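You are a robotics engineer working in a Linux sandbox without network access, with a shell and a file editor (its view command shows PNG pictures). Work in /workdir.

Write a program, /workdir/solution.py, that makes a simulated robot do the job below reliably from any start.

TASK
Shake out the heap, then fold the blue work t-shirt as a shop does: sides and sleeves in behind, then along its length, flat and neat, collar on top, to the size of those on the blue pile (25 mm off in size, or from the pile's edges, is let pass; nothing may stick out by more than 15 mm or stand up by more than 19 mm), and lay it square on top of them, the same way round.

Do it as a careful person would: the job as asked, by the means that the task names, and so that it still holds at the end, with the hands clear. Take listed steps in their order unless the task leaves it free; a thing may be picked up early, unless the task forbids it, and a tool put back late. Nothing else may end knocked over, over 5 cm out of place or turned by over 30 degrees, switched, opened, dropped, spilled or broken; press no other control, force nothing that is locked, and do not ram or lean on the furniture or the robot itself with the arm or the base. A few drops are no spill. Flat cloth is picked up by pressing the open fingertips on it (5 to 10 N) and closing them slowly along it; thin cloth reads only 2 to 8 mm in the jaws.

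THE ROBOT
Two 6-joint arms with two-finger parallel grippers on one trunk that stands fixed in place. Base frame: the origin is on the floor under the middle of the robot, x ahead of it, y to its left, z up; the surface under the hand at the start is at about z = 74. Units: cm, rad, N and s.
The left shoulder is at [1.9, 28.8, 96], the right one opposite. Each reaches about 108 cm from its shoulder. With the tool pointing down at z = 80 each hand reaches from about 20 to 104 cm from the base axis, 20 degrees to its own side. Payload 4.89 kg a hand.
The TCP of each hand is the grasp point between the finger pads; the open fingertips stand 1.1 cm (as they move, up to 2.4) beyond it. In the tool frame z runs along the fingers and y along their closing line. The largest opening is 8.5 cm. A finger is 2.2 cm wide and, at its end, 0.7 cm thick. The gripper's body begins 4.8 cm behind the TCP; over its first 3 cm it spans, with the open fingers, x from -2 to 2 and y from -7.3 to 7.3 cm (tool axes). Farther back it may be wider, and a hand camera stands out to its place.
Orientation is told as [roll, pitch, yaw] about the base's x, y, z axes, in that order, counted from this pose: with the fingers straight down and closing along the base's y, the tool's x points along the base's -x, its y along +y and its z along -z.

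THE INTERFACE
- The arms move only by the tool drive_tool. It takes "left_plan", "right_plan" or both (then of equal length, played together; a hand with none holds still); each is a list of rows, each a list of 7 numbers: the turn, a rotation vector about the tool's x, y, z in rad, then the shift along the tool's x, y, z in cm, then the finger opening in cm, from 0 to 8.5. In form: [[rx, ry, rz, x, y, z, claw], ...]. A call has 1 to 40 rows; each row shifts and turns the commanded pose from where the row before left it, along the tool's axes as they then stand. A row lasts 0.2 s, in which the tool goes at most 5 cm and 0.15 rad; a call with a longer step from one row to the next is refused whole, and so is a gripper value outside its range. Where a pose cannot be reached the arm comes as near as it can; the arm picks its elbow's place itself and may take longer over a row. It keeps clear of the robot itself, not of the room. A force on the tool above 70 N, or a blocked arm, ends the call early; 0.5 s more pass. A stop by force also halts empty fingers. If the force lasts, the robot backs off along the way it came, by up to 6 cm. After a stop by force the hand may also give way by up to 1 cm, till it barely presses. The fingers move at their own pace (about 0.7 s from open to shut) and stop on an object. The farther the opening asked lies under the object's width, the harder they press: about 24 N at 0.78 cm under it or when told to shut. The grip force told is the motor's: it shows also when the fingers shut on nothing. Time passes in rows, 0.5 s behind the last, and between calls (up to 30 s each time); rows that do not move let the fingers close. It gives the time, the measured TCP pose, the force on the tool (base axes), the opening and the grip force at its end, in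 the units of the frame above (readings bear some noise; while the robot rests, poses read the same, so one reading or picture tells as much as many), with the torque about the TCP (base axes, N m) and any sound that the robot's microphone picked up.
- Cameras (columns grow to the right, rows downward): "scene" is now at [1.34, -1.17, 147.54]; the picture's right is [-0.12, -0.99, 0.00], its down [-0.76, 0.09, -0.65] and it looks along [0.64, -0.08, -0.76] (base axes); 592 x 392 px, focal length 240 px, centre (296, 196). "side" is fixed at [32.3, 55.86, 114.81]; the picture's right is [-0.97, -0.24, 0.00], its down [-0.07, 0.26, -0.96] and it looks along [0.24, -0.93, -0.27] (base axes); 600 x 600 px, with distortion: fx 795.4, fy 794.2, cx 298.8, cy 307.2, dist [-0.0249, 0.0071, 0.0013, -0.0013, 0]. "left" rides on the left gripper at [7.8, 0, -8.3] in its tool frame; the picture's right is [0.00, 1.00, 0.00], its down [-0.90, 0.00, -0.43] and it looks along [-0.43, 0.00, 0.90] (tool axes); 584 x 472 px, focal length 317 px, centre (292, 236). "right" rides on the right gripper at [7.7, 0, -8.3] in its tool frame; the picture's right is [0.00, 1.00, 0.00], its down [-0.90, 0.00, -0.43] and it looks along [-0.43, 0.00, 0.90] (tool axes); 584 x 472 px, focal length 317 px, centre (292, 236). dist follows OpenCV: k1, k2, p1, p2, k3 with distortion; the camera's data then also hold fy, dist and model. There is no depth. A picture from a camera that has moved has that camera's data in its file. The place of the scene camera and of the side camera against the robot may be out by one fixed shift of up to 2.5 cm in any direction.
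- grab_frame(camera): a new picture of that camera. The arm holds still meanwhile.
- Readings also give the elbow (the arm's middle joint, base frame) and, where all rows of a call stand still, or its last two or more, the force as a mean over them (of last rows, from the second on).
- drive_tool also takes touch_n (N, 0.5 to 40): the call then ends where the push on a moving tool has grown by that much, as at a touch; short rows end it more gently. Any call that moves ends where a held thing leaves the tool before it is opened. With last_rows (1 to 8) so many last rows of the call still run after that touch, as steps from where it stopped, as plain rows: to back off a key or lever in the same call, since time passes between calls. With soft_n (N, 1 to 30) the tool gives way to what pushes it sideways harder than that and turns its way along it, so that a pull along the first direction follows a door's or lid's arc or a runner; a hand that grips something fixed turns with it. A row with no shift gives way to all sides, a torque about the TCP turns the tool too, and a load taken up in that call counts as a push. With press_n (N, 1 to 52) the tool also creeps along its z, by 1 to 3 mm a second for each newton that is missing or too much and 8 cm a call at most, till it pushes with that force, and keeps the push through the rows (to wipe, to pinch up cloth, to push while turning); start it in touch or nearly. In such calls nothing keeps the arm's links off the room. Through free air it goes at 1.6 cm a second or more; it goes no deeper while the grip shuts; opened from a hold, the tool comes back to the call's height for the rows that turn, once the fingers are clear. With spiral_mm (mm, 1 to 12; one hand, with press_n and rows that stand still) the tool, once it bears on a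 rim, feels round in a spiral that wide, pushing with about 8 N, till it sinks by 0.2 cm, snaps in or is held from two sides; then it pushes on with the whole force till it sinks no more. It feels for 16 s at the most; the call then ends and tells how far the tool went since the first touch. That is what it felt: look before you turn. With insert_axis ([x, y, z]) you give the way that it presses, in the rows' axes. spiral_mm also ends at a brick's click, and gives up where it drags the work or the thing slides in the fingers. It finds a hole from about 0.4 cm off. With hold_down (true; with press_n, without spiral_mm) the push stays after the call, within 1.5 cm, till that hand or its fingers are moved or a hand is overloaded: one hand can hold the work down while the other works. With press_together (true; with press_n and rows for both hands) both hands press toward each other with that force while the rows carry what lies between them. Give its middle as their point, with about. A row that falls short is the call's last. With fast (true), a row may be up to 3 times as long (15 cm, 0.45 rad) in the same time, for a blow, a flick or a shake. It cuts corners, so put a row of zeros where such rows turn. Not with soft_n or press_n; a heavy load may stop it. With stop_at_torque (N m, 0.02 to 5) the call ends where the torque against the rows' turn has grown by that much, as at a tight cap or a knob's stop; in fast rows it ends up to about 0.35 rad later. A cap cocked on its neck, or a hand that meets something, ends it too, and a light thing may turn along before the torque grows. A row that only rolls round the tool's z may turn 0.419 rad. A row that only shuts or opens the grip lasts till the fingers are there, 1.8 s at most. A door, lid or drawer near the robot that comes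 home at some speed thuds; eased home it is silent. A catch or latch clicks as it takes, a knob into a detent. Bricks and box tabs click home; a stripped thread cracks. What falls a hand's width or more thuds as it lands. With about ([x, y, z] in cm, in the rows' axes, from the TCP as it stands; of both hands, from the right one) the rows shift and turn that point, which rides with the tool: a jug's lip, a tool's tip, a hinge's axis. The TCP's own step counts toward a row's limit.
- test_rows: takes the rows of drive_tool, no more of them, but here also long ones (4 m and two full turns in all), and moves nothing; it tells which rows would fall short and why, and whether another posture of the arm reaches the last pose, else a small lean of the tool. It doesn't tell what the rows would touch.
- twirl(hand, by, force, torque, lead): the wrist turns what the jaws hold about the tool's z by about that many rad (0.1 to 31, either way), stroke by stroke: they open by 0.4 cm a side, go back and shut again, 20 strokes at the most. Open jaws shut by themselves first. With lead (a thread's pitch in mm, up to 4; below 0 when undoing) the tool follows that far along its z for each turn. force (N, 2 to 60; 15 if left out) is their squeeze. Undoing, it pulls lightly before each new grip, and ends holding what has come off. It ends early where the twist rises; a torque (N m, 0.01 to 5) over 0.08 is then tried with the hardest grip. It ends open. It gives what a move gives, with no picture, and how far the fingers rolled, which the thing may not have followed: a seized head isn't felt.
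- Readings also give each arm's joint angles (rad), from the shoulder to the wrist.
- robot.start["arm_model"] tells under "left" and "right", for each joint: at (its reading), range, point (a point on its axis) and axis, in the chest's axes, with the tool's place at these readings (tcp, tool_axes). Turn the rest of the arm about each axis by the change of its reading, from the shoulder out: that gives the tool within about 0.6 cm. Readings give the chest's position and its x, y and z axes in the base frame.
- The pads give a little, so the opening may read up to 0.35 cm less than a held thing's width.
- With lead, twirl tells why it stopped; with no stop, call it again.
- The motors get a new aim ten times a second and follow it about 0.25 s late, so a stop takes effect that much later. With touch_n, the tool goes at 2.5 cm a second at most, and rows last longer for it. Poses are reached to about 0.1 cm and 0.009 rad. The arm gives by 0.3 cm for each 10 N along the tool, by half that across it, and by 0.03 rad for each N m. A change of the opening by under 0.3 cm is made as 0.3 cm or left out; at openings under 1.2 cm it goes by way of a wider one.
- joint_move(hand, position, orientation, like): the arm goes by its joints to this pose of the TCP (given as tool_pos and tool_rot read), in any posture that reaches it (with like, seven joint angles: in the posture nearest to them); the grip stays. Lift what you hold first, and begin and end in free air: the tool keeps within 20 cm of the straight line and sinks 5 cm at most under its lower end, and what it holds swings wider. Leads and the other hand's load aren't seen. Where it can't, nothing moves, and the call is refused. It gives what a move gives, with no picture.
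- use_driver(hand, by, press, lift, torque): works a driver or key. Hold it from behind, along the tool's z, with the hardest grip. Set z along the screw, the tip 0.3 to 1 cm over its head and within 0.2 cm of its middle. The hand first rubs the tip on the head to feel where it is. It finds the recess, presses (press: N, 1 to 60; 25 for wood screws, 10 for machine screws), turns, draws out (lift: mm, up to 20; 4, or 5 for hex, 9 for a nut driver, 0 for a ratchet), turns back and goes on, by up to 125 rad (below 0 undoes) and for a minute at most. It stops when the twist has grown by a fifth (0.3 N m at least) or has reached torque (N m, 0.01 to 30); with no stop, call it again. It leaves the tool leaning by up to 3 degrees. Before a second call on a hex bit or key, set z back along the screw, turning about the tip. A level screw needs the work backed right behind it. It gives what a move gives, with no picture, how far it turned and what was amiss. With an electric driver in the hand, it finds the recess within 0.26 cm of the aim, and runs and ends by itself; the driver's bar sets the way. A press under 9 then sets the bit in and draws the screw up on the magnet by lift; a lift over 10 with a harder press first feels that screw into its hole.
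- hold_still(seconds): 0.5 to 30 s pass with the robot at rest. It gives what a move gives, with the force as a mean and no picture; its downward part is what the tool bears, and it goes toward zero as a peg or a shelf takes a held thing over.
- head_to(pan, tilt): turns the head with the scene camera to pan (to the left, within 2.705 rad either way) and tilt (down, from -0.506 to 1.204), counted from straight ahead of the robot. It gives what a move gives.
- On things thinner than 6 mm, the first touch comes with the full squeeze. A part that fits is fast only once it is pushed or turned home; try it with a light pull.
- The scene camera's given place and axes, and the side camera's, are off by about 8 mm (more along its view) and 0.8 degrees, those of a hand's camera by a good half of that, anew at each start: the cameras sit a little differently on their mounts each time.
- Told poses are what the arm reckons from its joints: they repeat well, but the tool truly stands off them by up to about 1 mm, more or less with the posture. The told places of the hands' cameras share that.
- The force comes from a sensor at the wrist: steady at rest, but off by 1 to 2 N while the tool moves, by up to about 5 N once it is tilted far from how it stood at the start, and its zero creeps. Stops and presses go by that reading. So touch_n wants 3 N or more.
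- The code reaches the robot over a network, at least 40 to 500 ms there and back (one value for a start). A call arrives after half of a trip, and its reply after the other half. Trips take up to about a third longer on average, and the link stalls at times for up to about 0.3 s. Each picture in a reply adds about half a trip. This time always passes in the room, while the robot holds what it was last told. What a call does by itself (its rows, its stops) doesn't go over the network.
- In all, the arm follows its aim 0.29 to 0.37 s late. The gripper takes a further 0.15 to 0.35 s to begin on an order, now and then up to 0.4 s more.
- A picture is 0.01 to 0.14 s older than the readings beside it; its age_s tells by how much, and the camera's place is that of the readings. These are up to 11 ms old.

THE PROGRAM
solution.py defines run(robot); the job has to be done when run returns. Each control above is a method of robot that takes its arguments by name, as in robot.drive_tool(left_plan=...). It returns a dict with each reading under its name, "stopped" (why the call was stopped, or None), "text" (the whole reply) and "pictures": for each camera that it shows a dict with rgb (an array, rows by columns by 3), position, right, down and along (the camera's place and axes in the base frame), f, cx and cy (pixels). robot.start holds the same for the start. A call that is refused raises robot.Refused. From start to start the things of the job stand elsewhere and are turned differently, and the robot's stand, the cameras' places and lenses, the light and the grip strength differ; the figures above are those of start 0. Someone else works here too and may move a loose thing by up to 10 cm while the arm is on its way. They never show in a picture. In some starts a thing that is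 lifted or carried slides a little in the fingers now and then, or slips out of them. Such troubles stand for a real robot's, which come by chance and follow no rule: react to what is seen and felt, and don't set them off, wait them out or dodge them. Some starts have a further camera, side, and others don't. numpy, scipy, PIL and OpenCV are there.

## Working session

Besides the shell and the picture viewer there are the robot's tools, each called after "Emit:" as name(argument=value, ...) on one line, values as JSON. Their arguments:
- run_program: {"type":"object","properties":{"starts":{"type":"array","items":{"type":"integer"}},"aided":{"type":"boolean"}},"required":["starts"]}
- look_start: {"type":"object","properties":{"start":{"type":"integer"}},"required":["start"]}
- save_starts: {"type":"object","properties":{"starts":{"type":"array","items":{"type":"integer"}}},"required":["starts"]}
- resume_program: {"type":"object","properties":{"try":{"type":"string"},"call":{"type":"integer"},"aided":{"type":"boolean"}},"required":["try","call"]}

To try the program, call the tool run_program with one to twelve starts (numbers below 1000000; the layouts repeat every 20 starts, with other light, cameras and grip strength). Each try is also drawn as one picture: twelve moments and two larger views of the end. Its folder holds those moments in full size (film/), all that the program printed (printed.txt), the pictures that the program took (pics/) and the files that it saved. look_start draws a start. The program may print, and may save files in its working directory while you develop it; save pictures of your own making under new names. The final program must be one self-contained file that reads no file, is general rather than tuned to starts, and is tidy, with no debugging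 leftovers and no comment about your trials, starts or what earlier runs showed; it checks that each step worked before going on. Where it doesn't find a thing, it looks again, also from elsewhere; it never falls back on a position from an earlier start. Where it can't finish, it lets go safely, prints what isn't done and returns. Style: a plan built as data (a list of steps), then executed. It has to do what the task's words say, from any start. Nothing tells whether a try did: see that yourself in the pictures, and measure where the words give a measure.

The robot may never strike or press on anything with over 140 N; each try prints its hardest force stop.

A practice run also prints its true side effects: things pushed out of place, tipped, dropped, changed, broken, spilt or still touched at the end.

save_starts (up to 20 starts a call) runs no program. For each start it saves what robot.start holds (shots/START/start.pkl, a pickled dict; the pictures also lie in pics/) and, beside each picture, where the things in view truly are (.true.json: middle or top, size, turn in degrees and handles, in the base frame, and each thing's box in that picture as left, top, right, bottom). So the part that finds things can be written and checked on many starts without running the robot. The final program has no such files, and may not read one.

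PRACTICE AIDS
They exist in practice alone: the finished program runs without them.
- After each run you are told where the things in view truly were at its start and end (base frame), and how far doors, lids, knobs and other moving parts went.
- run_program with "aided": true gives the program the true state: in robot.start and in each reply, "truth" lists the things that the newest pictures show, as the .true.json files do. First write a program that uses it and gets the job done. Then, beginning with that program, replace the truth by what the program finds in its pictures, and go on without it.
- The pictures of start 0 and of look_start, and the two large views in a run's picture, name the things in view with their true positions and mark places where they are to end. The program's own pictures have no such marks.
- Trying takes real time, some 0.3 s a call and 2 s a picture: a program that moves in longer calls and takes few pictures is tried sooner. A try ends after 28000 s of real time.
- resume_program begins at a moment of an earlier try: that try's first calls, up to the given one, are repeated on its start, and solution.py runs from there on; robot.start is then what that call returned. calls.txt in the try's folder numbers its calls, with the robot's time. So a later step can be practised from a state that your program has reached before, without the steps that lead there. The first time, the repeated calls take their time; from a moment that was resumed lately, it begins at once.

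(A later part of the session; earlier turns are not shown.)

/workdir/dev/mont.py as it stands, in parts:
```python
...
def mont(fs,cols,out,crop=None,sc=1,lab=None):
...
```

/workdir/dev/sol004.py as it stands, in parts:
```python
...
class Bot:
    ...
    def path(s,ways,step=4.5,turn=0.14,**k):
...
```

```bash
cd /workdir; cat src/c_job.py
```

```text
# ---------------------------------------------------------------- handling cloth

HANG_AT, HANG_Z = np.array([46.0, -2.0]), 150.0
TUNE = dict(loop=1.7, taper=0.6, cuff=3, sleeve_z=3.0, hem_z=1.8, taut=0.5, arc=0.8, h_depth=3.4, t_depth=4.0, s_lean=0.6, s_slide=2.8, s_force=3,
            bite=2.4, h_open=4.0, hem_at=4.4, h_end=0.6, h_back=0.2, h_mid=0.25, h_taut=0.3, end_z=2.6, high=0.85,
            t_along=6.3, t_open=5.5, t_taut=0.3, t_mid=0.9, t_spin=0.25, t_lay=0.6, t_over=3, t_end=2.0, t_release=3.2)
THICK = 0.6                                     # jaws wider than this hold more than one corner


@dataclass
class Job:
    """What the steps know and hand on to one another."""
    arms: Arms
    pile: Frame = None
    pile_z: float = BENCH_Z + 3
    shirt: Frame = None
    cloth: np.ndarray = None                    # where the shirt was last seen in the plan view
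    just_held: np.ndarray = None
    print_seen: bool = False


def shirt_in(job, pictures, z=BENCH_Z + 0.4):
    """The plan view of some pictures, and the shirt's patch in it."""
    view, valid = plan_view(pictures, z)
    found = patches(blue(view) & valid & NEAR_BENCH & ~job.pile.covers(GRID, 2.5))
    expect(found, 'the shirt is not to be seen')
    return view, found[0]


def survey(job, z=BENCH_Z + 0.4):
    view, job.cloth = shirt_in(job, look_down(job.arms, (53, -9)), z)
    return view, job.cloth


def pinch(arms, grips, z=BENCH_Z, opening=4.0, force=7):
    """Presses the open fingertips on the cloth and closes them along it; grips is hand -> (point, yaw)."""
    aside, over, near, down, nudge = {}, {}, {}, {}, {}
    for hand, (point, yaw) in grips.items():
        lean = lean_for(hand, [*point, z + 3])
        if size(lean) > 0.01:                   # both fingertips have to stay level with the bench
            radial = nearest_angle(angle_of(lean), yaw, np.pi)
            yaw = radial + np.clip(yaw - radial, -0.8, 0.8)
            lean = heading(yaw) * (lean @ lean) / (heading(yaw) @ lean)
        tilt = size(lean)
        low = tips_at(point + unit(lean) * min(3 * tilt, 1) * 0.8 * np.cos(tilt),
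                      z + 0.75 - 0.75 * (opening / 7) ** 2 * np.cos(tilt) + 1.1 * np.sin(tilt), lean)['point']
        aside[hand] = to([min(point[0], 70), SIDE[hand] * max(SIDE[hand] * point[1], 16), z + 28], yaw, claw=opening)
        over[hand], near[hand], down[hand] = (to(np.add(low, [0, 0, up]), yaw, lean, opening) for up in (11, 2, 0))
        nudge[hand] = np.r_[0.12 * heading(yaw), 0]
    arms.move([aside] * (len(grips) - 1) + [over, near, {**down, 'rows': 2}])
    closing = [opening, opening, *np.linspace(opening, 1.2, 5)[1:]]
    arms.move([{h: to(by=nudge[h] * (-1) ** k, claw=claw) for h in grips} for k, claw in enumerate(closing)]
              + [each(grips, claw=0), each(grips)], press_n=force)
    expect(all(arms.holds(h) for h in grips), 'a pinch has caught no cloth')


def scoop(arms, frame, bites, spin, opening):
    """Slides a finger of each hand along the bench under a side edge and shuts the other finger on it.
    bites is hand -> (along, across) in frame, where the fingertips end; spin is as in Arms.abreast."""
    over, down, slide = {}, {}, {}
    for h in HANDS:
        inward, point = -SIDE[h] * frame.axes[1], frame.at(*bites[h])
        lean = lean_for(h, [*point, BENCH_Z + 3], TUNE['s_lean'] * inward)
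        middle = middle_yaw(h, point, lean)
        yaw = np.clip(frame.angle - SIDE[h] * spin, middle - 2.9, middle + 2.9)
        lowest = min((tool_axes(yaw, lean) @ [x, y * (opening / 2 + 0.7), FINGERTIP - 1.3 * (opening / 8.5) ** 2])[2]
                     for x in (-1.1, 1.1) for y in (-1, 1))
        low = np.r_[tips_at(point - TUNE['s_slide'] * inward, 0, lean)['point'][:2], BENCH_Z + 0.15 - lowest]
        over[h], down[h] = to(low + [*(-2 * inward), 9], yaw, lean, opening), to(low, yaw, lean, opening)
        slide[h] = to(by=[*(TUNE['s_slide'] / 4 * inward), 0])
    arms.move([{h: to([min(over[h]['point'][0], 70), SIDE[h] * 20 - 8, 105], over[h]['yaw'], claw=opening) for h in HANDS},
               over, {**down, 'step': 3}, {}])
    closing = [each(claw=claw) for claw in (*np.linspace(opening, 1.2, 4)[1:], 0, 0)]
    for part in ([[each()] + [slide] * 4, closing] if TUNE.get('split') else [[each()] + [slide] * 4 + closing]):
        arms.move(part, press_n=TUNE['s_force'])
    expect(all(arms.holds(h) for h in HANDS), 'a hand has missed the edge')


def pinch_pair(arms, points, body, **how):
    """Pinches an edge with both hands, closing along the line between them; body is a point on the rest."""
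    angle = angle_of(-left_of(points['left'] - points['right']))
    spin = np.pi * ((body - points['left']) @ heading(angle) > 0)
    grips = {}
    for h in HANDS:
        yaw = angle - SIDE[h] * spin
        arms.half_turn[h] = SIDE[h] * np.pi * (abs(yaw - arm_plane(h, points[h])[0]) > 3.5)
        grips[h] = points[h], yaw + arms.half_turn[h]
    pinch(arms, grips, **how)


def pinch_tip(job, hand, cloth, anchor):
    """Pinches the tip of the cloth that lies farthest from anchor, after a close look at it."""
    def tip_of(mask):
        points = GRID[mask & (GRID[..., 0] > BENCH_X[0] + 1)]
        expect(len(points), 'the shirt hangs off the bench')
        return points[np.argmax(size(points - anchor))]

    rough = tip_of(cloth)
    job.arms.move([{hand: camera_aim([*rough, BENCH_Z + 30], 0.26)}])
    _, cloth = shirt_in(job, [hand_picture(job.arms, hand)], BENCH_Z + 0.7)
    tip = tip_of(cloth & (size(GRID - rough) < 11))
    job.arms.half_turn[hand] = 0.0
    yaw = nearest_angle(angle_of(tip - anchor) + np.pi / 2, 0, np.pi)
    pinch(job.arms, {hand: (bite_at(cloth, tip, 1.8), yaw)}, opening=4.5)


def shaking(hands):
    return [each(hands, by=[0, 0, -14]), each(hands, by=[0, 0, 14])] * 2


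def hanging_view(arms, top):
    """The scene camera's view of the upright plane that the shirt hangs in. Returns it, the shirt's patch,
    and for each pixel how far down from top and how far across it lies (not a number where unseen)."""
    down, across = np.meshgrid(np.arange(12, 88, 1 / PIXELS), np.arange(-30, 19, 1 / PIXELS), indexing='ij')
    view, valid = resample([arms.picture('scene')],
                           np.dstack([np.full(down.shape, HANG_AT[0]), HANG_AT[1] + across, top - FINGERTIP - down]))
    found = [mask for mask in patches(blue(view) & valid) if down[mask].min() < 24]
    expect(found, 'the shirt does not hang from the hands')
    return view, found[0], np.where(valid, down, np.nan), across


def trail(arms, hand):
    """Shakes the shirt from one hand and lowers it sideways, so that its lowest tip trails on the bench."""
    side, top = SIDE[hand], HANG_Z + 8
    arms.move([{hand: to(by=[0, 0, 8]), OTHER[hand]: to(by=[0, 0, 8], claw=4.5)},
               {hand: to([52, (arms.place(hand)[1] + HANG_AT[1]) / 2, 122], 0), OTHER[hand]: parked(OTHER[hand])},
               {hand: to([*HANG_AT, top])}, *shaking([hand]), {'rows': 3}])
    expect(arms.holds(hand), 'the shirt has slipped from the hand')
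    _, cloth, down, _ = hanging_view(arms, top)
    length = np.nanmax(down[cloth])
    start, end, z = -3 - 17 * side, -3 + 24 * side, min(BENCH_Z + length + 7, top)
    arms.move([{hand: to([50, start, z])}, {'rows': 2},
               {hand: to([58, end, max(z - 46, BENCH_Z + 10)], lean=(0, -0.4 * side)), 'step': 7}])


def hang(job):
    """Hangs the shirt taut between the hands and shakes it. Returns how far down it reaches, and
    whether it hangs open from the hem's corners."""
    arms = job.arms
    span = np.clip(arms.span() - 3, 24, 64)
    arms.move([each(by=[0, 0, 10]), arms.abreast(HANG_AT + [9, 0], 108, span), arms.abreast(HANG_AT, HANG_Z, span)])
    arms.move([{'step': 1, **{h: to(by=[0, SIDE[h] * (82 - span) / 2, 0]) for h in HANDS}}], touch_n=3.5)
    span = arms.span() - 1.2
    arms.move([arms.abreast(HANG_AT, HANG_Z, span), *shaking(HANDS), {'rows': 3}])
    expect(all(arms.holds(h) for h in HANDS), 'the shirt has slipped from a hand')
    view, cloth, down, across = hanging_view(arms, HANG_Z)
    depth = np.nanmax(down[cloth])
    shoulders = [np.nanmax(down[cloth & (np.abs(across - lane) < 2)], initial=0) for lane in (-16, 16)]
    body = (np.abs(across) < 15) & (down < 48)
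    upright = abs(np.angle(rib_directions(view, cloth)[body].mean())) < 0.3
    job.print_seen = (cloth & ~blue(view) & (np.abs(across) < 12)).sum() > 8 * PIXELS ** 2
    return depth, 42 < span < 51 and 58 < depth < 74 and min(shoulders) > 49 and cloth[body].mean() > 0.95 and upright


def drag_on(arms, lane, span):
    """Waypoints that lower the hanging shirt before the bench and draw it on, the hands ending at lane's origin."""
    def way(x, z, **how):
        return arms.abreast(lane.at((x - lane.origin[0]) / np.cos(lane.angle)), z, span, lane.angle, **how)

    before, end = BENCH_X[0] - 6, lane.origin[0]
    return [way(before, HANG_Z, step=8), {'rows': 2}, way(before, HANG_Z - 20), way(before + 18, BENCH_Z + 22, step=8),
            way(end - 15, BENCH_Z + 8, spin=0.4, step=8), way(end, BENCH_Z + 3.6, spin=0, step=5)]


def put_down(job, waypoints):
    """Plays the waypoints, lets go with both hands and notes where."""
    job.arms.move([*waypoints, each(claw=4.5), each(by=[0, 0, 12])])
    job.just_held = np.array([job.arms.place(h)[:2] for h in HANDS])
    job.arms.move(job.arms.withdrawn())


def spread(job, depth):
    """Lays the hanging shirt out on the bench."""
    span = job.arms.span()
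    lane = Frame(np.array([np.clip(BENCH_X[0] + depth + 6, 84, 98), max(-13, span / 2 - 42)]), 0.0)
    put_down(job, drag_on(job.arms, lane, span))


def collar_frame(mask, angle):
    """The frame of a shirt whose sides are folded in, from the collar along roughly angle; the collar's misfit."""
    box = box_round(mask, angle)
    neck, misfit = fit_neck(mask, Frame(box.at(-2), box.angle), box.width / 2 - 2, turn=0)
    start = box.local(neck.origin)[0]
    return Frame(box.at(start), box.angle, box.length - start, box.width), misfit


# ---------------------------------------------------------------- the steps

def see_pile(job, pictures):
    view, valid = plan_view(pictures, job.pile_z - 0.6)
    found = [(mask, box_round(mask, np.pi)) for mask in patches(blue(view) & valid & NEAR_BENCH)]
    found = [mask for mask, box in found if 600 < area(mask) > 0.9 * box.length * box.width and box.length < 50]
    return collar_frame(found[0], np.pi)[0] if found else None


def look_at_pile(job):
    """Measures the pile anew; it keeps the old measure while the shirt lies against the pile."""
    job.pile = see_pile(job, look_down(job.arms, job.pile.at(job.pile.length / 2), (0.02, 0.5))) or job.pile


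def calibrate(job):
    """Finds how the left hand's camera sits on its mount, from several views of the print on the pile."""
    pictures, spots = [], []
    for offset, tilt, yaw in (((0, 0, 46), 0.5, 0), ((0, 0, 46), 0.1, 0), ((0, -30, 46), 0.15, 0), ((0, -6, 24), 0.4, 0),
                              ((0, -6, 24), 0.1, -1.5), ((-12, -20, 44), -0.25, -1.5), ((6, -6, 44), 0.2, -2.6),
                              ((0, -4, 44), 0.3, -1.3)):
        job.arms.move([dict(left=camera_aim(np.r_[job.pile.at(job.pile.length / 2), job.pile_z] + offset, tilt, yaw))])
        picture = job.arms.picture('left')
        picture['last_row'] = picture['cy'] + 0.2 * picture['f']
        view, valid = plan_view([picture], job.pile_z)
        warm = np.clip((view[..., 0] - view[..., 2]) / (view.sum(2) + 30) + 0.03, 0, None) * job.pile.covers(GRID, -4)
        warm *= valid
        spot = (GRID * warm[..., None]).sum((0, 1)) / max(warm.sum(), 1e-9)
        if warm.sum() > 5 and valid[size(GRID - spot) < 8].all():
            pictures.append(picture)
            spots.append(np.r_[spot, job.pile_z])

    def misfit(guess):
        errors = [project(remounted(p, guess), np.r_[guess[6:], job.pile_z]) - project(p, s) for p, s in zip(pictures, spots)]
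        return np.r_[np.ravel(errors) / 0.5, guess[:6] / [0.5, 0.5, 0.8, 0.008, 0.008, 0.008]]

    if len(pictures) >= 4:
        job.arms.mount_error['left'] = optimize.least_squares(misfit, np.r_[np.zeros(6), spots[0][:2]]).x[:6]


def find_pile(job):
    arms, pictures, job.pile = job.arms, [], None
    arms.call('head_to', pan=0.0, tilt=0.8)
    for y in (40, 15, -15):
        pictures += look_down(arms, (53, y))
        job.pile = job.pile or see_pile(job, pictures[-2:])
        if job.pile:
            break
    expect(job.pile, 'the pile is not to be seen')
    arms.move([dict(left=tips_at(job.pile.at(job.pile.length / 2), BENCH_Z + 11, yaw=0, claw=0))])
    expect(arms.move([dict(left=to(by=[0, 0, -10]), step=1)], touch_n=3), 'the top of the pile is not to be felt')
    job.pile_z = arms.place('left')[2] - FINGERTIP
    arms.move([dict(left=to(by=[0, 0, 10], claw=4))])
    calibrate(job)
    look_at_pile(job)


def shake_out(job):
    """Goes from tip to lowest tip, hand to hand, till two far corners are held; then spreads the shirt."""
    arms = job.arms
    _, cloth = survey(job)
    middle = GRID[cloth].mean(0)
    hand = 'left' if GRID[cloth][np.argmax(size(GRID[cloth] - middle)), 1] > 10 else 'right'
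    if hand == 'right':
        arms.move([dict(left=parked('left'))])
    pinch_tip(job, hand, cloth, middle)
    for turn in range(4):
        trail(arms, hand)
        thin, anchor = arms.width(hand) < THICK, arms.place(hand)[:2]
        _, cloth = shirt_in(job, [arms.picture('scene')])
        hand = OTHER[hand]
        pinch_tip(job, hand, cloth & (SIDE[hand] * (GRID[..., 1] - anchor[1]) > 17), anchor)
        if turn > 0 and thin:
            break
    spread(job, hang(job)[0])


def take_hem(job):
    """Takes up the likeliest pair of corners; if that is not the hem, spreading from it lays the hem bare."""
    for _ in range(4):
        view, cloth = survey(job)
        choices = []
        for score, ends in corner_pairs(view, cloth, job.just_held):
            ways = [dict(zip(HANDS, order)) for order in (ends, ends[::-1])]
            if score > 0.6 and max(map(room_for, ways)) > 0:
                choices.append(max(ways, key=room_for))
        expect(choices, 'no pair of corners lies open')
        pinch_pair(job.arms, {h: bite_at(cloth, choices[0][h]) for h in HANDS}, GRID[cloth].mean(0))
        depth, by_hem = hang(job)
        if by_hem:
            return
        spread(job, depth)
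    raise Setback('the hem has not come to hand')


def turn_round(job):
    """If the front faces the robot, lays the hem down pointing away from it and changes hands."""
    arms, span = job.arms, job.arms.span()
    if not job.print_seen:
        return
    put_down(job, [arms.abreast((53, -22), 145, span - 2, 0.7, step=9), arms.abreast((55, -25), 113, span, 0.9, step=8),
                   arms.abreast((61, -17), 92, span, 1.3, 1.0, step=7), arms.abreast((64, 0), 77.6, span, np.pi / 2, 0, step=6)])
    _, cloth = survey(job)
    corners = {h: bite_at(cloth, held + [0, 3] + 3 * unit(held - job.just_held.mean(0)))
               for h, held in zip(HANDS, job.just_held[::-1])}
    pinch_pair(arms, corners, GRID[cloth].mean(0))
    expect(hang(job)[1], 'the shirt does not hang open from its hem')
    expect(not job.print_seen, 'the front still faces the robot')


def lay_face_down(job):
    """Lays the shirt out beside the pile, collar near."""
    beside = GRID[job.pile.covers(GRID) & (np.abs(GRID[..., 0] - BENCH_X[0] - 18) < 8)][:, 1].min() - 36
    lane = Frame(np.array([BENCH_X[0] + 65, -4.0]), np.arctan2(-4 - beside, 47))
    put_down(job, drag_on(job.arms, lane, job.arms.span()))
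    job.just_held = None
    view, cloth = survey(job)
    neck, misfit = fit_neck(cloth, Frame(lane.at(lane.local(GRID[cloth])[:, 0].min()), lane.angle), 18, turn=1)
    end = far_end(lane, cloth, 0, 6) - 6
    hem = lane.at(end, (edge(lane, cloth, end, 1) - edge(lane, cloth, end, -1)) / 2)
    job.shirt = Frame(neck.origin, angle_of(hem - neck.origin), size(hem - neck.origin) + 6)
    expect(misfit < 0.8 and job.shirt.length > 64, 'the shirt does not lie flat')
    expect((~blue(view) & ndimage.binary_erosion(cloth, iterations=8)).sum() < 8 * PIXELS ** 2, 'the shirt lies face up')


def fold_side(job, side):
    """Turns one side over the back, taut between a hand at the sleeve and a hand at the hem."""
    arms, shirt, cloth = job.arms, job.shirt, job.cloth
    far, near = HANDS[::side]
    outward = side * shirt.axes[1]
    sleeve = TUNE['cuff'] + max(range(12, 20), key=lambda along: edge(shirt, cloth, along, side))
    hem = far_end(shirt, cloth, side * 20) - 1.8
    along = {near: sleeve, far: hem}
    crease = {near: job.pile.width / 2 + TUNE['loop'], far: job.pile.width / 2 + TUNE['loop'] - TUNE['taper']}
    reach = {h: edge(shirt, cloth, along[h], side) - 1.4 - crease[h] for h in HANDS}

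    def over(hand, turn):
        low, lean, taut = (TUNE['sleeve_z'], 0.8, -1) if hand == near else (TUNE['hem_z'], 0, 1)
        point = shirt.at(along[hand] + taut * TUNE['taut'] * np.sin(turn), side * (crease[hand] + reach[hand] * np.cos(turn)))
        return tips_at(point, BENCH_Z + TUNE['arc'] * reach[hand] * np.sin(turn) + low * turn / np.pi, outward * lean)

    arms.move([{far: parked(far)}])
    pinch(arms, {near: (shirt.at(sleeve, side * (crease[near] + reach[near])), shirt.angle)}, opening=3.5)
    arms.move([{near: tips_at(shirt.at(sleeve, side * 23), BENCH_Z + max(crease[near] + reach[near] - 23, 4), outward * 0.8)},
               {far: to([*shirt.at(hem - 22, side * 34), BENCH_Z + 22], shirt.angle)}])
    pinch(arms, {far: (shirt.at(hem, side * (crease[far] + reach[far])), shirt.angle)}, opening=3.5)
    arms.move([{'step': 5, **{h: over(h, turn) for h in HANDS}} for turn in np.linspace(1.0, np.pi, 6)])
    expect(all(arms.holds(h) for h in HANDS), 'the side has slipped from a hand')
    arms.move([{near: to(claw=2.2), far: to(claw=3.5)},
               {near: to(by=[*(-3 * outward), 2.5]), far: to(by=[*(-2 * outward), 0.4]), 'rows': 2}, each(by=[0, 0, 9]),
               *arms.withdrawn()])


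def fold_sides(job):
    for side in (1, -1):
        fold_side(job, side)
        _, cloth = survey(job, BENCH_Z + 0.7)
    job.shirt, misfit = collar_frame(cloth, job.shirt.angle)
    expect(misfit < 1.0 and abs(job.shirt.width - job.pile.width) < 2.5, 'the sides have not folded in evenly')


def fold_length(job):
    """Carries the hem up to the shoulders by the two side edges, turning the hands over with it."""
    arms, shirt, cloth, T = job.arms, job.shirt, job.cloth, TUNE
    hem = {h: far_end(shirt, cloth, SIDE[h] * 3, 3) for h in HANDS}
    scoop(arms, shirt, {h: (hem[h] - T['bite'], SIDE[h] * (edge(shirt, cloth, hem[h] - 4, SIDE[h]) - T['h_depth'])) for h in HANDS}, 0, T['h_open'])
    start, tips = {h: arms.state(h) for h in HANDS}, {h: shirt.local(arms.tip(h)[:2]) for h in HANDS}
    middle = (tips['left'][1] + tips['right'][1]) / 2

    def way(turn):
        aims, part = {'step': 6}, turn / np.pi
        for h in HANDS:
            fold = (hem[h] + T['hem_at']) / 2
            reach, inward = tips[h][0] - fold, -SIDE[h] * shirt.axes[1]
            lean = start[h][4:6] * (1 - part) + (T['h_end'] * inward - T['h_back'] * shirt.axes[0]) * part + T['h_mid'] * np.sin(turn) * inward
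            aims[h] = tips_at(shirt.at(fold + reach * np.cos(turn), tips[h][1] - middle * part + SIDE[h] * T['h_taut'] * np.sin(turn)),
                              BENCH_Z + 1 + T['high'] * reach * np.sin(turn) + (T['end_z'] - 1) * part, lean,
                              yaw=start[h][3] - SIDE[h] * turn)
        return aims

    ways = [way(turn) for turn in np.linspace(0, np.pi, 9)[1:]]
    for part in ([ways[:1], ways[1:4], ways[4:]] if T.get('split') else [ways]):
        arms.move(part, ease=2)
    expect(all(arms.holds(h) for h in HANDS), 'the hem has slipped from a hand')
    outward = {h: to(by=[*(SIDE[h] * 4.5 * shirt.axes[1]), 0.3]) for h in HANDS}
    arms.move([each(claw=2.6), {**outward, 'rows': 3}, each(by=[0, 0, 12], lean=(0, 0))])
    _, cloth = survey(job, BENCH_Z + 1.3)
    job.shirt, misfit = collar_frame(cloth, shirt.angle)
    expect(abs(job.shirt.length - job.pile.length) < 3 and abs(job.shirt.width - job.pile.width) < 3,
           'the folded shirt is not the size of the pile')


def lay_on_pile(job):
    """Takes all layers at the shoulders, swings the folded shirt face up and lays it on the pile."""
    arms, shirt, T = job.arms, job.shirt, TUNE
    along = T['t_along']
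    pile, drop = job.pile, shirt.length - along
    scoop(arms, shirt, {h: (along, SIDE[h] * (edge(shirt, job.cloth, along + 1, SIDE[h]) - T['t_depth'])) for h in HANDS}, np.pi, T['t_open'])
    tips = {h: shirt.local(arms.tip(h)[:2]) for h in HANDS}
    span, aside = tips['left'][1] - tips['right'][1] + T['t_taut'], (tips['left'][1] + tips['right'][1]) / 2
    end = along + (pile.length - shirt.length) / 2
    arms.half_turn = {h: 0.0 for h in HANDS}

    def lift(along, up, spin, inward):
        return arms.abreast(shirt.at(along, aside), BENCH_Z + FINGERTIP + up, span, shirt.angle, spin * np.pi, inward, step=6)

    def lay(along, up, spin=0.0, step=4):
        return arms.abreast(pile.at(along, -aside), job.pile_z + FINGERTIP + up, span, nearest_angle(pile.angle + np.pi, 0),
                            spin * np.pi, T['t_lay'], step=step)

    near = end + drop + T['t_over']
    parts = [[lift(along + 1, 6, 0.85, 0.65)],
             [lift(along + 8, 16, 0.6, T['t_mid']), lift(shirt.length - 14, drop - 4, 0.35, T['t_mid']),
              lift(shirt.length - 12, drop + 7, T['t_spin'], T['t_mid'])],
             [lay(near, drop + 3, T['t_spin'], step=5)],
             [lay(near, drop - 2, T['t_spin']), lay(near - 0.35 * drop, 0.68 * drop, T['t_spin'] * 0.7)],
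             [lay(near - 0.7 * drop, 0.34 * drop, T['t_spin'] * 0.3), lay(end + T['t_over'] + 1, 4), lay(end, T['t_end'], step=2)]]
    for part in (parts if T.get('split') else [sum(parts[:2], []), sum(parts[2:], [])]):
        arms.move(part, ease=5)
    outward = {h: to(by=[*(-4.5 * SIDE[h] * pile.axes[1]), 0.4]) for h in HANDS}
    arms.move([each(claw=T['t_release']), {**outward, 'rows': 3}, each(by=[-3, 0, 12])])


def let_go(job):
    """Sets down whatever is held in the middle of the bench, and takes the hands clear."""
    arms = job.arms
    holding = [h for h in HANDS if arms.holds(h)]
    half = min(arms.span() / 2, 20) if len(holding) == 2 else 0
    free = {h: parked(h) for h in HANDS if h not in holding}
    moves = [[{h: to(by=[0, 0, 6 * (arms.place(h)[2] < 130)]) for h in HANDS}, free]]
    if holding:
        moves += [[{h: to([x, SIDE[h] * half - 12, z], 0) for h in holding} for x, z in ((48, 145), (56, 115), (74, 82))]]
    for waypoints in moves + [[each(claw=4.5), each(holding, by=[0, 0, 12])], [{h: parked(h) for h in HANDS}]]:
        try:
            arms.move(waypoints)
        except (Setback, arms.robot.Refused):
            continue
    job.just_held = None


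# ---------------------------------------------------------------- the plan

@dataclass
class Step:
    name: str
    do: Callable
    back_to: str                                # where to go on if the step does not come off


PLAN = [
    Step('find the pile', find_pile, back_to='find the pile'),
    Step('shake out the heap', shake_out, back_to='shake out the heap'),
    Step('take up the hem', take_hem, back_to='shake out the heap'),
    Step('turn the back to the robot', turn_round, back_to='take up the hem'),
    Step('lay the shirt face down', lay_face_down, back_to='take up the hem'),
    Step('fold in the sides and sleeves', fold_sides, back_to='shake out the heap'),
    Step('fold along the length', fold_length, back_to='shake out the heap'),
    Step('lay the shirt on the pile', lay_on_pile, back_to='shake out the heap'),
]
MOST_SETBACKS = 12


def run(robot):
    job, names = Job(Arms(robot)), [step.name for step in PLAN]
    index = setbacks = 0
    while index < len(PLAN):
        step = PLAN[index]
        try:
            step.do(job)
            index += 1
        except (Setback, robot.Refused) as reason:
            print(f'Could not {step.name}: {reason}')
            let_go(job)
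            setbacks += 1
            if setbacks > MOST_SETBACKS:
                print('Not done:', '; '.join(names[index:]))
                return
            index = names.index(step.back_to)
    job.arms.move([{h: parked(h) for h in HANDS}])
    print('The shirt lies folded on the pile.')
```

```bash
cd /workdir; cat src/b_see.py; cat src/hooks.py; cat mk.sh; cat dev/ed.py dev/var.py
```

```text
# ---------------------------------------------------------------- seeing

PIXELS = 4.0                                    # of the plan view, per cm
CORNER = np.array([16.0, -64.0])                # base x, y of the plan view's first pixel
GRID = CORNER + np.stack(np.indices((392, 568)), -1) / PIXELS
NEAR_BENCH = (GRID > [BENCH_X[0] - 4, BENCH_Y[0] - 1]).all(-1) & (GRID < [BENCH_X[1] + 1, BENCH_Y[1]]).all(-1)
RIB_PITCH = 1.24
NECKLINE = np.array([(2.4, 0), (2.0, 4.0), (0.2, 7.9), (1.8, 9.7), (6.8, 21.0)])    # along, across


def project(picture, points):
    """The columns and rows at which a picture shows points in space."""
    rays = points - picture['position']
    scale = picture['f'] / np.maximum(rays @ picture['along'], 1e-3)
    return np.array([picture['cx'] + scale * (rays @ picture['right']), picture['cy'] + scale * (rays @ picture['down'])])


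def resample(pictures, points):
    """What the pictures show at a grid of points in space, blended, and where any of them shows it."""
    total, weights = np.zeros(points.shape), np.zeros(points.shape[:2])
    for picture in pictures:
        u, v = project(picture, points)
        rgb = np.ascontiguousarray(picture['rgb'])
        margin = np.min([u, rgb.shape[1] - 1 - u, v, picture.get('last_row', rgb.shape[0] - 1) - v], 0)
        weight = np.clip(margin / 25, 0, 1) ** 2
        total += weight[..., None] * cv2.remap(rgb, u.astype('f'), v.astype('f'), cv2.INTER_LINEAR)
        weights += weight
    return (total / np.maximum(weights, 1e-9)[..., None]).astype('f'), weights > 0


def plan_view(pictures, z):
    return resample(pictures, np.dstack([GRID, np.full(GRID.shape[:2], z)]))


def remounted(picture, error):
    """The picture with its camera shifted and turned along its own right, down and along axes."""
    axes = np.array([picture['right'], picture['down'], picture['along']]).T
    right, down, along = (axes @ Rotation.from_rotvec(error[3:6]).as_matrix()).T
    return {**picture, 'position': picture['position'] + axes @ error[:3], 'right': right, 'down': down, 'along': along}


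def camera_aim(camera_point, tilt, yaw=0.0):
    """The aim that puts a hand's camera at a point, looking down and by tilt ahead."""
    lean = heading(yaw) * (tilt - 0.444)
    return to(np.asarray(camera_point) - tool_axes(yaw, lean) @ [7.8, 0, -8.3], yaw, lean, 8.5)


def hand_picture(arms, hand):
    """A hand camera's picture, marked to be used only above the fingertips."""
    picture = remounted(arms.picture(hand), arms.mount_error[hand])
    picture['last_row'] = picture['cy'] + 0.12 * picture['f']
    return picture


def look_down(arms, over, tilts=(0.19, 0.72)):
    """Pictures from the left hand's camera, high over a point, with the right hand out of the way."""
    pictures = []
    for tilt in tilts:
        arms.move([dict(left=camera_aim([*over, 126], tilt), right=parked('right'))])
        pictures.append(hand_picture(arms, 'left'))
    return pictures


def blue(view):
    red, green, blue_ = cv2.GaussianBlur(view, (0, 0), 0.8).transpose(2, 0, 1)
    return ((blue_ - red) / (blue_ + red + 12) > 0.17) & (green < 150)


def patches(mask):
    """A mask's separate patches with their holes filled, the largest first."""
    labels, count = ndimage.label(ndimage.binary_opening(mask, iterations=2))
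    areas = np.bincount(labels.ravel(), minlength=count + 1)[1:]
    return [ndimage.binary_fill_holes(labels == 1 + k) for k in np.argsort(-areas)[:4] if areas[k] > 40 * PIXELS ** 2]


def depth_in(mask):
    """How many pixels inside a mask's outline each pixel lies; below 0 outside."""
    return ndimage.distance_transform_edt(mask) - ndimage.distance_transform_edt(~mask)


def area(mask):
    return mask.sum() / PIXELS ** 2


def polygon(mask, tolerance):
    """The corners of a mask's outline, counter-clockwise."""
    contours, _ = cv2.findContours(mask.astype('u1'), cv2.RETR_EXTERNAL, cv2.CHAIN_APPROX_NONE)
    corners = CORNER + cv2.approxPolyDP(max(contours, key=len), tolerance * PIXELS, True)[:, 0, ::-1] / PIXELS
    return corners if cv2.contourArea(corners.astype('f'), True) > 0 else corners[::-1]


def box_round(mask, angle=0.0, trim=0.6):
    """The snuggest rectangle round a mask, but for stray bits, lying roughly along angle."""
    points, boxes = GRID[mask][::3], []
    for turn in angle + np.radians(np.arange(-40, 40, 0.5)):
        box = Frame(np.zeros(2), turn)
        low, high = np.percentile(box.local(points), [trim, 100 - trim], axis=0)
        length, width = (high - low) / (1 - trim / 50)
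        boxes.append(Frame(box.at(*(low + high) / 2 - [length / 2, 0]), turn, length, width))
    return min(boxes, key=lambda box: box.length * box.width)


def fit_neck(mask, guess, half_width, turn):
    """Fits the line of collar and shoulders to a mask's outline. Returns its frame and mean misfit."""
    across = np.arange(-half_width, half_width + 0.1, 0.5)
    line = np.c_[np.interp(np.abs(across), NECKLINE[:, 1], NECKLINE[:, 0]), across]
    inside = depth_in(mask) / PIXELS

    def frame(shift):
        return Frame(guess.at(*shift[:2]), guess.angle + turn * shift[2])

    def misfit(shift):
        neck = frame(shift)
        return ndimage.map_coordinates(inside, ((neck.origin + line @ neck.axes - CORNER) * PIXELS).T, order=1)

    fits = [optimize.least_squares(misfit, [0, shift, 0], loss='soft_l1', f_scale=0.4, diff_step=1e-3, max_nfev=25)
            for shift in (-6, -3, 0.1, 3, 6)]
    best = min(fits, key=lambda fit: fit.cost)
    return frame(best.x), np.abs(best.fun).mean()


def rib_directions(view, mask):
    """The knit's ribs run from collar to hem. Gives their direction, doubled, as a complex number up to 1."""
    def smooth(image, cm):
        return cv2.GaussianBlur(image.astype('f'), (0, 0), cm * PIXELS)

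    inner = ndimage.binary_erosion(mask & blue(view), iterations=2)
    grey = np.log(view.sum(2) + 30)
    grey = np.clip(grey - smooth(grey * inner, 0.6) / (smooth(inner, 0.6) + 1e-3), -0.03, 0.03) * inner
    places, total, weights = np.stack(np.indices(mask.shape), -1) / PIXELS, 0, 1e-30
    for angle in np.radians(np.arange(0, 180, 10)):
        phase = (places @ left_of(heading(angle))).astype('f') * (2 * np.pi / RIB_PITCH)
        weight = (smooth(grey * np.cos(phase), 1.5) ** 2 + smooth(grey * np.sin(phase), 1.5) ** 2).astype(float) ** 2
        total, weights = total + weight * np.exp(2j * angle), weights + weight
    return total / weights * inner


def bite_at(mask, corner, depth=1.4):
    """Where to pinch a corner of the cloth."""
    cloth = GRID[mask]
    near = cloth[size(cloth - corner) < size(cloth - corner).min() + 6]
    close = near[size(near - corner) < size(near - corner).min() + 2.5]
    tip = close[np.argmax(close @ (corner - near.mean(0)))]
    return tip + depth * unit(near[size(near - tip) < 4].mean(0) - tip)


def corner_pairs(view, mask, just_held):
    """Pairs of outline corners, best first, by how likely they are the hem's ends or the two sleeves:
    sharp corners on a line across the ribs, best of all with a straight edge of the hem's length between."""
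    cloth, ribs = GRID[mask], rib_directions(view, mask)[mask]
    corners = polygon(mask, 1.3)
    sharpness = [1 - (size(cloth - corner) < 6).sum() / (np.pi * (6 * PIXELS) ** 2 / 2) for corner in corners]
    pairs = []
    for i, j in combinations([k for k, sharp in enumerate(sharpness) if sharp > 0.22], 2):
        ends = corners[[i, j]]
        length = size(ends[1] - ends[0])
        chord = Frame(ends[0], angle_of(ends[1] - ends[0]), length, 12)
        band = chord.covers(cloth)
        if length < 30 or band.sum() < 3 * length * PIXELS ** 2:
            continue
        crossing = -(ribs[band] * np.exp(-2j * chord.angle)).real.sum() / max(np.count_nonzero(ribs[band]), 1)
        bulge = min(np.abs(chord.local(part)[:, 1]).max() for part in (corners[i:j + 1], np.r_[corners[j:], corners[:i + 1]]))
        hem = (crossing > 0.35) * np.clip(2 - bulge / 3, 0, 1) * np.clip(1.3 - abs(length - 47) / 12, 0, 1)
        again = just_held is not None and size(ends[:, None] - just_held[None]).min(1).max() < 12
        pairs.append((crossing + hem + min(sharpness[i], 0.5) + min(sharpness[j], 0.5) + length / 200 - 1.5 * again, ends))
    return sorted(pairs, key=lambda pair: -pair[0])


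def edge(frame, mask, along, side):
    """How far out from the middle line the cloth reaches, on one side."""
    local = frame.local(GRID[mask])
    across = np.sort(side * local[np.abs(local[:, 0] - along) < 1, 1])
    return across[-4] if len(across) > 8 else 0.0


def far_end(frame, mask, across, half_width=1.5):
    """How far along the cloth reaches, in one lane."""
    local = frame.local(GRID[mask])
    along = np.sort(local[np.abs(local[:, 1] - across) < half_width, 0])
    return along[-int(4 * half_width)] if len(along) > 8 * half_width else 0.0




# ---- practice-only logging
import time as _time, pickle as _pickle, traceback as _tb
_LOG=open('log.txt','w'); _TXT=open('texts.txt','w'); np.set_printoptions(legacy='1.25')
def _f(x):
    if isinstance(x,Frame): return f'F({x.origin[0]:.1f},{x.origin[1]:.1f},{np.degrees(x.angle):.1f}deg,{x.length:.1f}x{x.width:.1f})'
    if isinstance(x,np.ndarray): return str(np.round(x,1).tolist()).replace(' ','')
    if isinstance(x,(tuple,list)): return '('+','.join(map(_f,x))+')'
    if isinstance(x,dict): return _f(list(x.values()))
    return str(round(x,2)) if isinstance(x,float) else str(x)
def log(*a): print(*map(_f,a),file=_LOG,flush=True)
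class _Stop(BaseException): pass
_S=dict(n=0,truth='',t0=None,cap=1e9,last=None,step='',stop_at=())
_call=Arms.call
def _logged(s,name,**k):
    t=_time.time(); t0=s.reading['t']
    if _S['t0'] is None: _S['t0']=t0
    o=_call(s,name,**k); _S['n']+=1; L=s.reading; n=_S['n']
    tr=[x for x in (o.get('truth') or []) if x.get('name','').startswith('blue')]
    if name=='grab_frame':
        _pickle.dump({'pic':o['pictures'][k['camera']],'truth':o.get('truth'),'mount':s.mount_error.get(k['camera'])},open(f'p{n:03d}.pkl','wb'))
        if tr:
            x=str([tr[0][a] for a in ('top_z','own_corners','neck','lies_open')]).replace(' ',''); _S['last']=tr[0]
            if x!=_S['truth']: log(f'#{n} pic',k['camera'],x)
            _S['truth']=x
        return o
    extra=[l[:150] for l in o.get('text','').split('\n') if 'reach' in l or 'short' in l or 'sound' in l]
    log(f"#{n} t={L['t']} dt={L['t']-t0:.1f} n={max([len(v) for a,v in k.items() if a.endswith('plan')]+[0])} r={_time.time()-t:.0f}", *[f"|{np.round(L[h+'_tool_pos'],1).tolist()} w={L[h+'_grip_width']} F={np.round(L[h+'_wrist_force']).astype(int).tolist()}".replace(', ',',') for h in HANDS],(o.get('stopped') or '')[:90],*extra)
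    _TXT.write(f'#{n} {name} '+o.get('text','')+'\n'); _TXT.flush()
    if _S['step'] in _S.get('film',()) and name=='drive_tool' and (min(L[h+'_tool_pos'][2] for h in HANDS)<100 or any(s.holds(h) for h in HANDS)):
        for c in _S['cams']+['scene']*(_S['step']=='lay_on_pile')+list(HANDS)*('press_n' in k and _S.get('close',0)): cv2.imwrite(f's{n:03d}_{c}.jpg',s.robot.grab_frame(camera=c)['pictures'][c]['rgb'][:,:,::-1])
    return o
Arms.call=_logged
def keep(name,view,mask=None,marks=()):
    _pickle.dump({'view':np.ascontiguousarray(np.clip(view[:,:,::-1],0,255).astype('u1')),'mask':mask,'marks':marks,'truth':_S['last']},open(f"v{_S['n']:03d}_{name}.pkl",'wb'))
def _wrap(name,after):
    f=globals()[name]
    def g(*a,**k):
        r=f(*a,**k); after(r,*a,**k); return r
    globals()[name]=g
_wrap('survey',lambda r,job,*a,**k:keep(_S['step'],*r))
_wrap('see_pile',lambda r,job,p:log('  pile',r,job.pile_z))
_wrap('calibrate',lambda r,job:log('  mount',job.arms.mount_error['left']*[10,10,10,1000,1000,1000]))
def _hung(r,job):
    log('  hang',r,job.arms.span(),'print',job.print_seen)
    if not r[1] and job.arms.reading['t']-_S['t0']>_S['cap']: log('CAP'); raise _Stop()
_wrap('hang',_hung)
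_wrap('hanging_view',lambda r,arms,top:(log('  hangs',float(np.nanmax(r[2][r[1]]))),cv2.imwrite(f"h{_S['n']:03d}.jpg",r[0][:,::-1,::-1].astype('u1'))))
_wrap('shirt_in',lambda r,job,p,*a:(keep('scene',*r),log('  edges',[(round(edge(job.shirt,r[1],v,1),1),round(edge(job.shirt,r[1],v,-1),1)) for v in (7,11,18,26,34,42,50,58,64)])) if _S['step']=='fold_sides' and len(p)==1 else 0)
_wrap('fit_neck',lambda r,*a,**k:log('  neck',r))
_wrap('collar_frame',lambda r,m,a:log('  collar',r,[(round(edge(r[0],m,v,1),1),round(edge(r[0],m,v,-1),1)) for v in range(6,int(r[0].length),6)]))
_wrap('corner_pairs',lambda r,*a:log('  pairs',r[:3]))
_pinch=pinch
def pinch(arms,grips,**k):
    log('  pinch',list(grips),grips); _pinch(arms,grips,**k)
def _step(step):
    do=step.do; tag=step.tag=do.__name__
    def g(job):
        t=job.arms.reading['t']-(_S['t0'] or 0)
        if t>_S['cap'] and tag in ('shake_out','take_hem'): log('CAP'); raise _Stop()
        _S['step']=tag; log('STEP',tag,job.shirt)
        try: do(job)
        except Setback as e:
            log('SETBACK',tag,e)
            if any(w in str(e) for w in _S.get('go_on',())) and 23<job.shirt.width<36 and (job.shirt.length>64 if tag=='fold_sides' else 30<job.shirt.length<42): return
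            if tag in _S['stop_at']: raise _Stop()
            raise
        finally:
            if tag=='fold_length' and _S.get('profile') and job.shirt.length<50: job.arms.move([dict(left=camera_aim([job.shirt.at(18)[0],job.shirt.at(18)[1]+40,86],1.3,-1.57))]); job.arms.picture('left'); job.arms.move([dict(left=to(by=[0,0,25]))])
        if tag=='lay_on_pile': _final(job)
    step.do=g
def _side(job):
    P=job.pile; job.arms.move([dict(left=camera_aim([P.at(P.length/2)[0],4,84],1.35,1.57))]); job.arms.picture('left')
def _final(job):
    arms,P=job.arms,job.pile
    def top():
        pics=look_down(arms,P.at(P.length/2),(0.02,0.5))
        keep('pile',plan_view(pics,job.pile_z+1.8)[0],None,[[P.at(a,c) for a,c in ((0,-P.width/2),(0,P.width/2),(P.length,P.width/2),(P.length,-P.width/2))]])
    top(); _side(job)
    if not _S.get('press'): return
    arms.move([dict(left=to(by=[0,0,15]))])
    for a,c in ((P.length-2.5,P.width/2-2.5),(P.length-2.5,0),(P.length-2.5,2.5-P.width/2)):
        X=P.at(a,c); lean=lean_for('left',[*X,82])
        arms.move([dict(left=tips_at(X,job.pile_z+9,lean,yaw=0,claw=2.0)),dict(left=to(by=[0,0,-4]))])
        arms.move([dict(left=to(by=[0,0,-6]),step=1)],touch_n=12); arms.move([dict(left=to(by=[0,0,9]))]); arms.picture('left')
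    top(); _side(job)


for _s in PLAN: _step(_s)
_run=run
def run(robot):
    _S['cams']=['side' if 'side' in robot.start.get('pictures',()) else 'scene']
    if _S.get('variants'):
        k=int(np.argmin([size(np.array(p)-robot.start['left_tool_pos']) for p,_ in _S['variants']])); TUNE.update(_S['variants'][k][1]); log('VARIANT',str(_S['variants'][k][1]))
    if _S.get('resume'):
        name,pile,z,mount,angle=_S['resume']
        def setup(job):
            job.pile,job.pile_z=Frame(np.array(pile[:2]),np.radians(pile[2]),*pile[3:]),z; job.arms.mount_error['left']=np.array(mount)/[10,10,10,1000,1000,1000]
            _S['step']='setup'; _,cloth=survey(job,BENCH_Z+(0.7 if name=='fold_length' else 1.3)); job.shirt=collar_frame(cloth,angle)[0]
        PLAN[:]=[Step('setup',setup,'setup')]+PLAN[[s.tag for s in PLAN].index(name):]
    try: _run(robot)
    except _Stop: pass
    except Exception: log('CRASH',_tb.format_exc()); raise
#!/bin/bash
# usage: mk.sh [extra python lines for practice]
cd /workdir; cat src/a_head.py src/b_see.py src/c_job.py > src/final.py; cat src/final.py src/hooks.py > solution.py; for l in "$@"; do echo "$l" >> solution.py; done
import re
A,B,C,H='/workdir/src/a_head.py','/workdir/src/b_see.py','/workdir/src/c_job.py','/workdir/src/hooks.py'
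def sub(f,a,b):
    s=open(f).read(); assert s.count(a)==1,(f,a,s.count(a)); open(f,'w').write(s.replace(a,b))
def subdef(f,name,new):
    s=open(f).read(); m=re.search(r'^def '+name+r'\(.*?(?=^\S|\Z)',s,re.S|re.M); assert m,name
    open(f,'w').write(s[:m.start()]+(new.strip('\n')+'\n\n\n' if new.strip() else '')+s[m.end():])
import pickle
def line(d):
    return "_S['variants']="+repr([(list(pickle.load(open(f'/workdir/shots/{n}/start.pkl','rb'))['left_tool_pos']),v) for n,v in d.items()])
```

```bash
cd /workdir; cat dev/v.py dev/mont.py dev/zoom.py; ls runs/015_start4/pics; cat runs/015_start4/printed.txt | tail -30; python - <<'E'
import sys; sys.path.insert(0,'dev')
from mont import *
import glob
mont(sorted(glob.glob('runs/015_start4/s0*_scene.jpg')),4,'tmp/a.png')
E
```

```text
import sys,glob,pickle,cv2,numpy as np,os
sys.path.insert(0,'/workdir/dev')
from mont import mont,load
def view(f,x=(26,110),y=(-52,34),sc=1.25,edge=False):
    d=pickle.load(open(f,'rb')); im=(255*(d['view']/255.)**.85).astype('u1')
    if f.endswith('pile.pkl'): x,y=(30,90),(14,74); sc*=84/60
    im=cv2.resize(im,None,fx=sc,fy=sc,interpolation=cv2.INTER_CUBIC); k=4*sc
    if edge and d['mask'] is not None:
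        for c in cv2.findContours(d['mask'].astype('u1'),0,1)[0]: cv2.polylines(im,[(c*sc).astype('i4')],True,(0,255,255),1)
    for m in d['marks']:
        P=((np.atleast_2d(np.array(m,float))[:,:2]-[16,-64])[:,::-1]*k).astype('i4')
        if len(P)==1: cv2.circle(im,tuple(map(int,P[0])),4,(0,0,255),1)
        else: cv2.polylines(im,[P],len(P)>2,(0,255,0),1)
    im=np.ascontiguousarray(im[int((x[0]-16)*k):int((x[1]-16)*k),int((y[0]+64)*k):int((y[1]+64)*k)][::-1,::-1])
    for a in range(30,110,10): cv2.putText(im,f'-{a}',(0,int((x[1]-a)*k)+3),0,.33,(0,0,200),1)
    for a in range(-50,80,10): cv2.putText(im,f'|{a}',(int((y[1]-a)*k)-1,im.shape[0]-3),0,.33,(0,0,200),1)
    return im
def views(pats,cols,out='/workdir/tmp/a.png',**k):
    fs=[f for p in pats for f in sorted(glob.glob('/workdir/runs/'+p))]
    ims=[view(f,**k) if os.path.basename(f)[0]=='v' else load(f) for f in fs]
    w=ims[0].shape[1]; ims=[i if i.shape[1]==w else cv2.resize(i,(w,int(i.shape[0]*w/i.shape[1])),interpolation=cv2.INTER_AREA) for i in ims]
    mont(ims,cols,out,lab=[f.split('runs/')[1].replace('_start','/').replace('.pkl','')[4:] for f in fs])
import sys,pickle,cv2,numpy as np,glob,os
def load(f):
    if f.endswith('.pkl'): return np.ascontiguousarray(pickle.load(open(f,'rb'))['pic']['rgb'][:,:,::-1])
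    return cv2.imread(f)
def mont(fs,cols,out,crop=None,sc=1,lab=None):
    ims=[]
    for i,f in enumerate(fs):
        im=load(f) if isinstance(f,str) and os.path.exists(f) else (f if not isinstance(f,str) else None)
        if im is None: continue
        if crop: im=im[crop[1]:crop[3],crop[0]:crop[2]]
        im=cv2.resize(im,None,fx=sc,fy=sc,interpolation=cv2.INTER_CUBIC if sc>1 else cv2.INTER_AREA)
        t=lab[i] if lab else (f.replace('runs/','').replace('_start','/').rsplit('.',1)[0] if isinstance(f,str) else '')
        cv2.putText(im,t,(3,14),0,.45,(0,0,0),3);cv2.putText(im,t,(3,14),0,.45,(0,255,255),1); ims.append(im)
    h=max(i.shape[0] for i in ims); w=max(i.shape[1] for i in ims)
    ims=[cv2.copyMakeBorder(i,0,h-i.shape[0],0,w-i.shape[1],0) for i in ims]
    while len(ims)%cols: ims.append(np.zeros_like(ims[0]))
    cv2.imwrite(out,np.vstack([np.hstack(ims[i:i+cols]) for i in range(0,len(ims),cols)]))
import sys,pickle,glob; sys.path.insert(0,'/workdir/src'); sys.path.insert(0,'/workdir/dev')
from final import *
from mont import mont
def zoom(run,ns,x=(30,106),y=(-42,26),z=75,k=9,gain=2.2):
    ps=[]
    for n in ns:
        d=pickle.load(open(glob.glob(f'/workdir/runs/{run}/p{n:03d}.pkl')[0],'rb')); p=d['pic']
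        if d.get('mount') is not None: p=remounted(p,d['mount'])
        if p['f']>300 and p['f']<400: p['last_row']=p['cy']+.12*p['f']
        ps.append(p)
    X,Y=np.meshgrid(np.arange(x[1],x[0],-1/k),np.arange(y[1],y[0],-1/k),indexing='ij')
    v,ok=resample(ps,np.dstack([X,Y,X*0+z])); b=blue(v); g=v.mean(2); m=np.median(g[b])
    im=np.where(b[...,None],np.clip(128+(g-m)/m*128*gain,0,255)[...,None]*[1,.95,.85],v[...,::-1]).astype('u1').copy()
    for a in range(30,110,10): cv2.putText(im,f'-{a}',(0,int((x[1]-a)*k)+3),0,.4,(0,0,200),1)
    for a in range(-50,80,10): cv2.putText(im,f'|{a}',(int((y[1]-a)*k)-1,im.shape[0]-3),0,.4,(0,0,200),1)
    return im
164_left.json
164_left.png
166_left.json
166_left.png
169_scene.json
169_scene.png
171_scene.json
171_scene.png
172_left.json
172_left.png
173_right.json
173_right.png
175_scene.json
175_scene.png
176_left.json
176_left.png
177_right.json
177_right.png
179_scene.json
179_scene.png
181_scene.json
181_scene.png
183_scene.json
183_scene.png
185_scene.json
185_scene.png
187_left.json
187_left.png
189_left.json
189_left.png
191_scene.json
191_scene.png
192_left.json
192_left.png
195_scene.json
195_scene.png
196_scene.json
196_scene.png
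198_scene.json
198_scene.png
199_scene.json
199_scene.png
200_left.json
200_left.png
201_right.json
201_right.png
203_scene.json
203_scene.png
204_scene.json
204_scene.png
205_left.json
205_left.png
206_right.json
206_right.png
208_scene.json
208_scene.png
209_scene.json
209_scene.png
211_scene.json
211_scene.png
212_scene.json
212_scene.png
214_scene.json
214_scene.png
215_scene.json
215_scene.png
217_scene.json
217_scene.png
218_scene.json
218_scene.png
220_scene.json
220_scene.png
221_scene.json
221_scene.png
223_scene.json
223_scene.png
224_scene.json
224_scene.png
226_left.json
226_left.png
228_left.json
228_left.png
230_scene.json
230_scene.png
231_scene.json
231_scene.png
232_left.json
232_left.png
The shirt lies folded on the pile.
```

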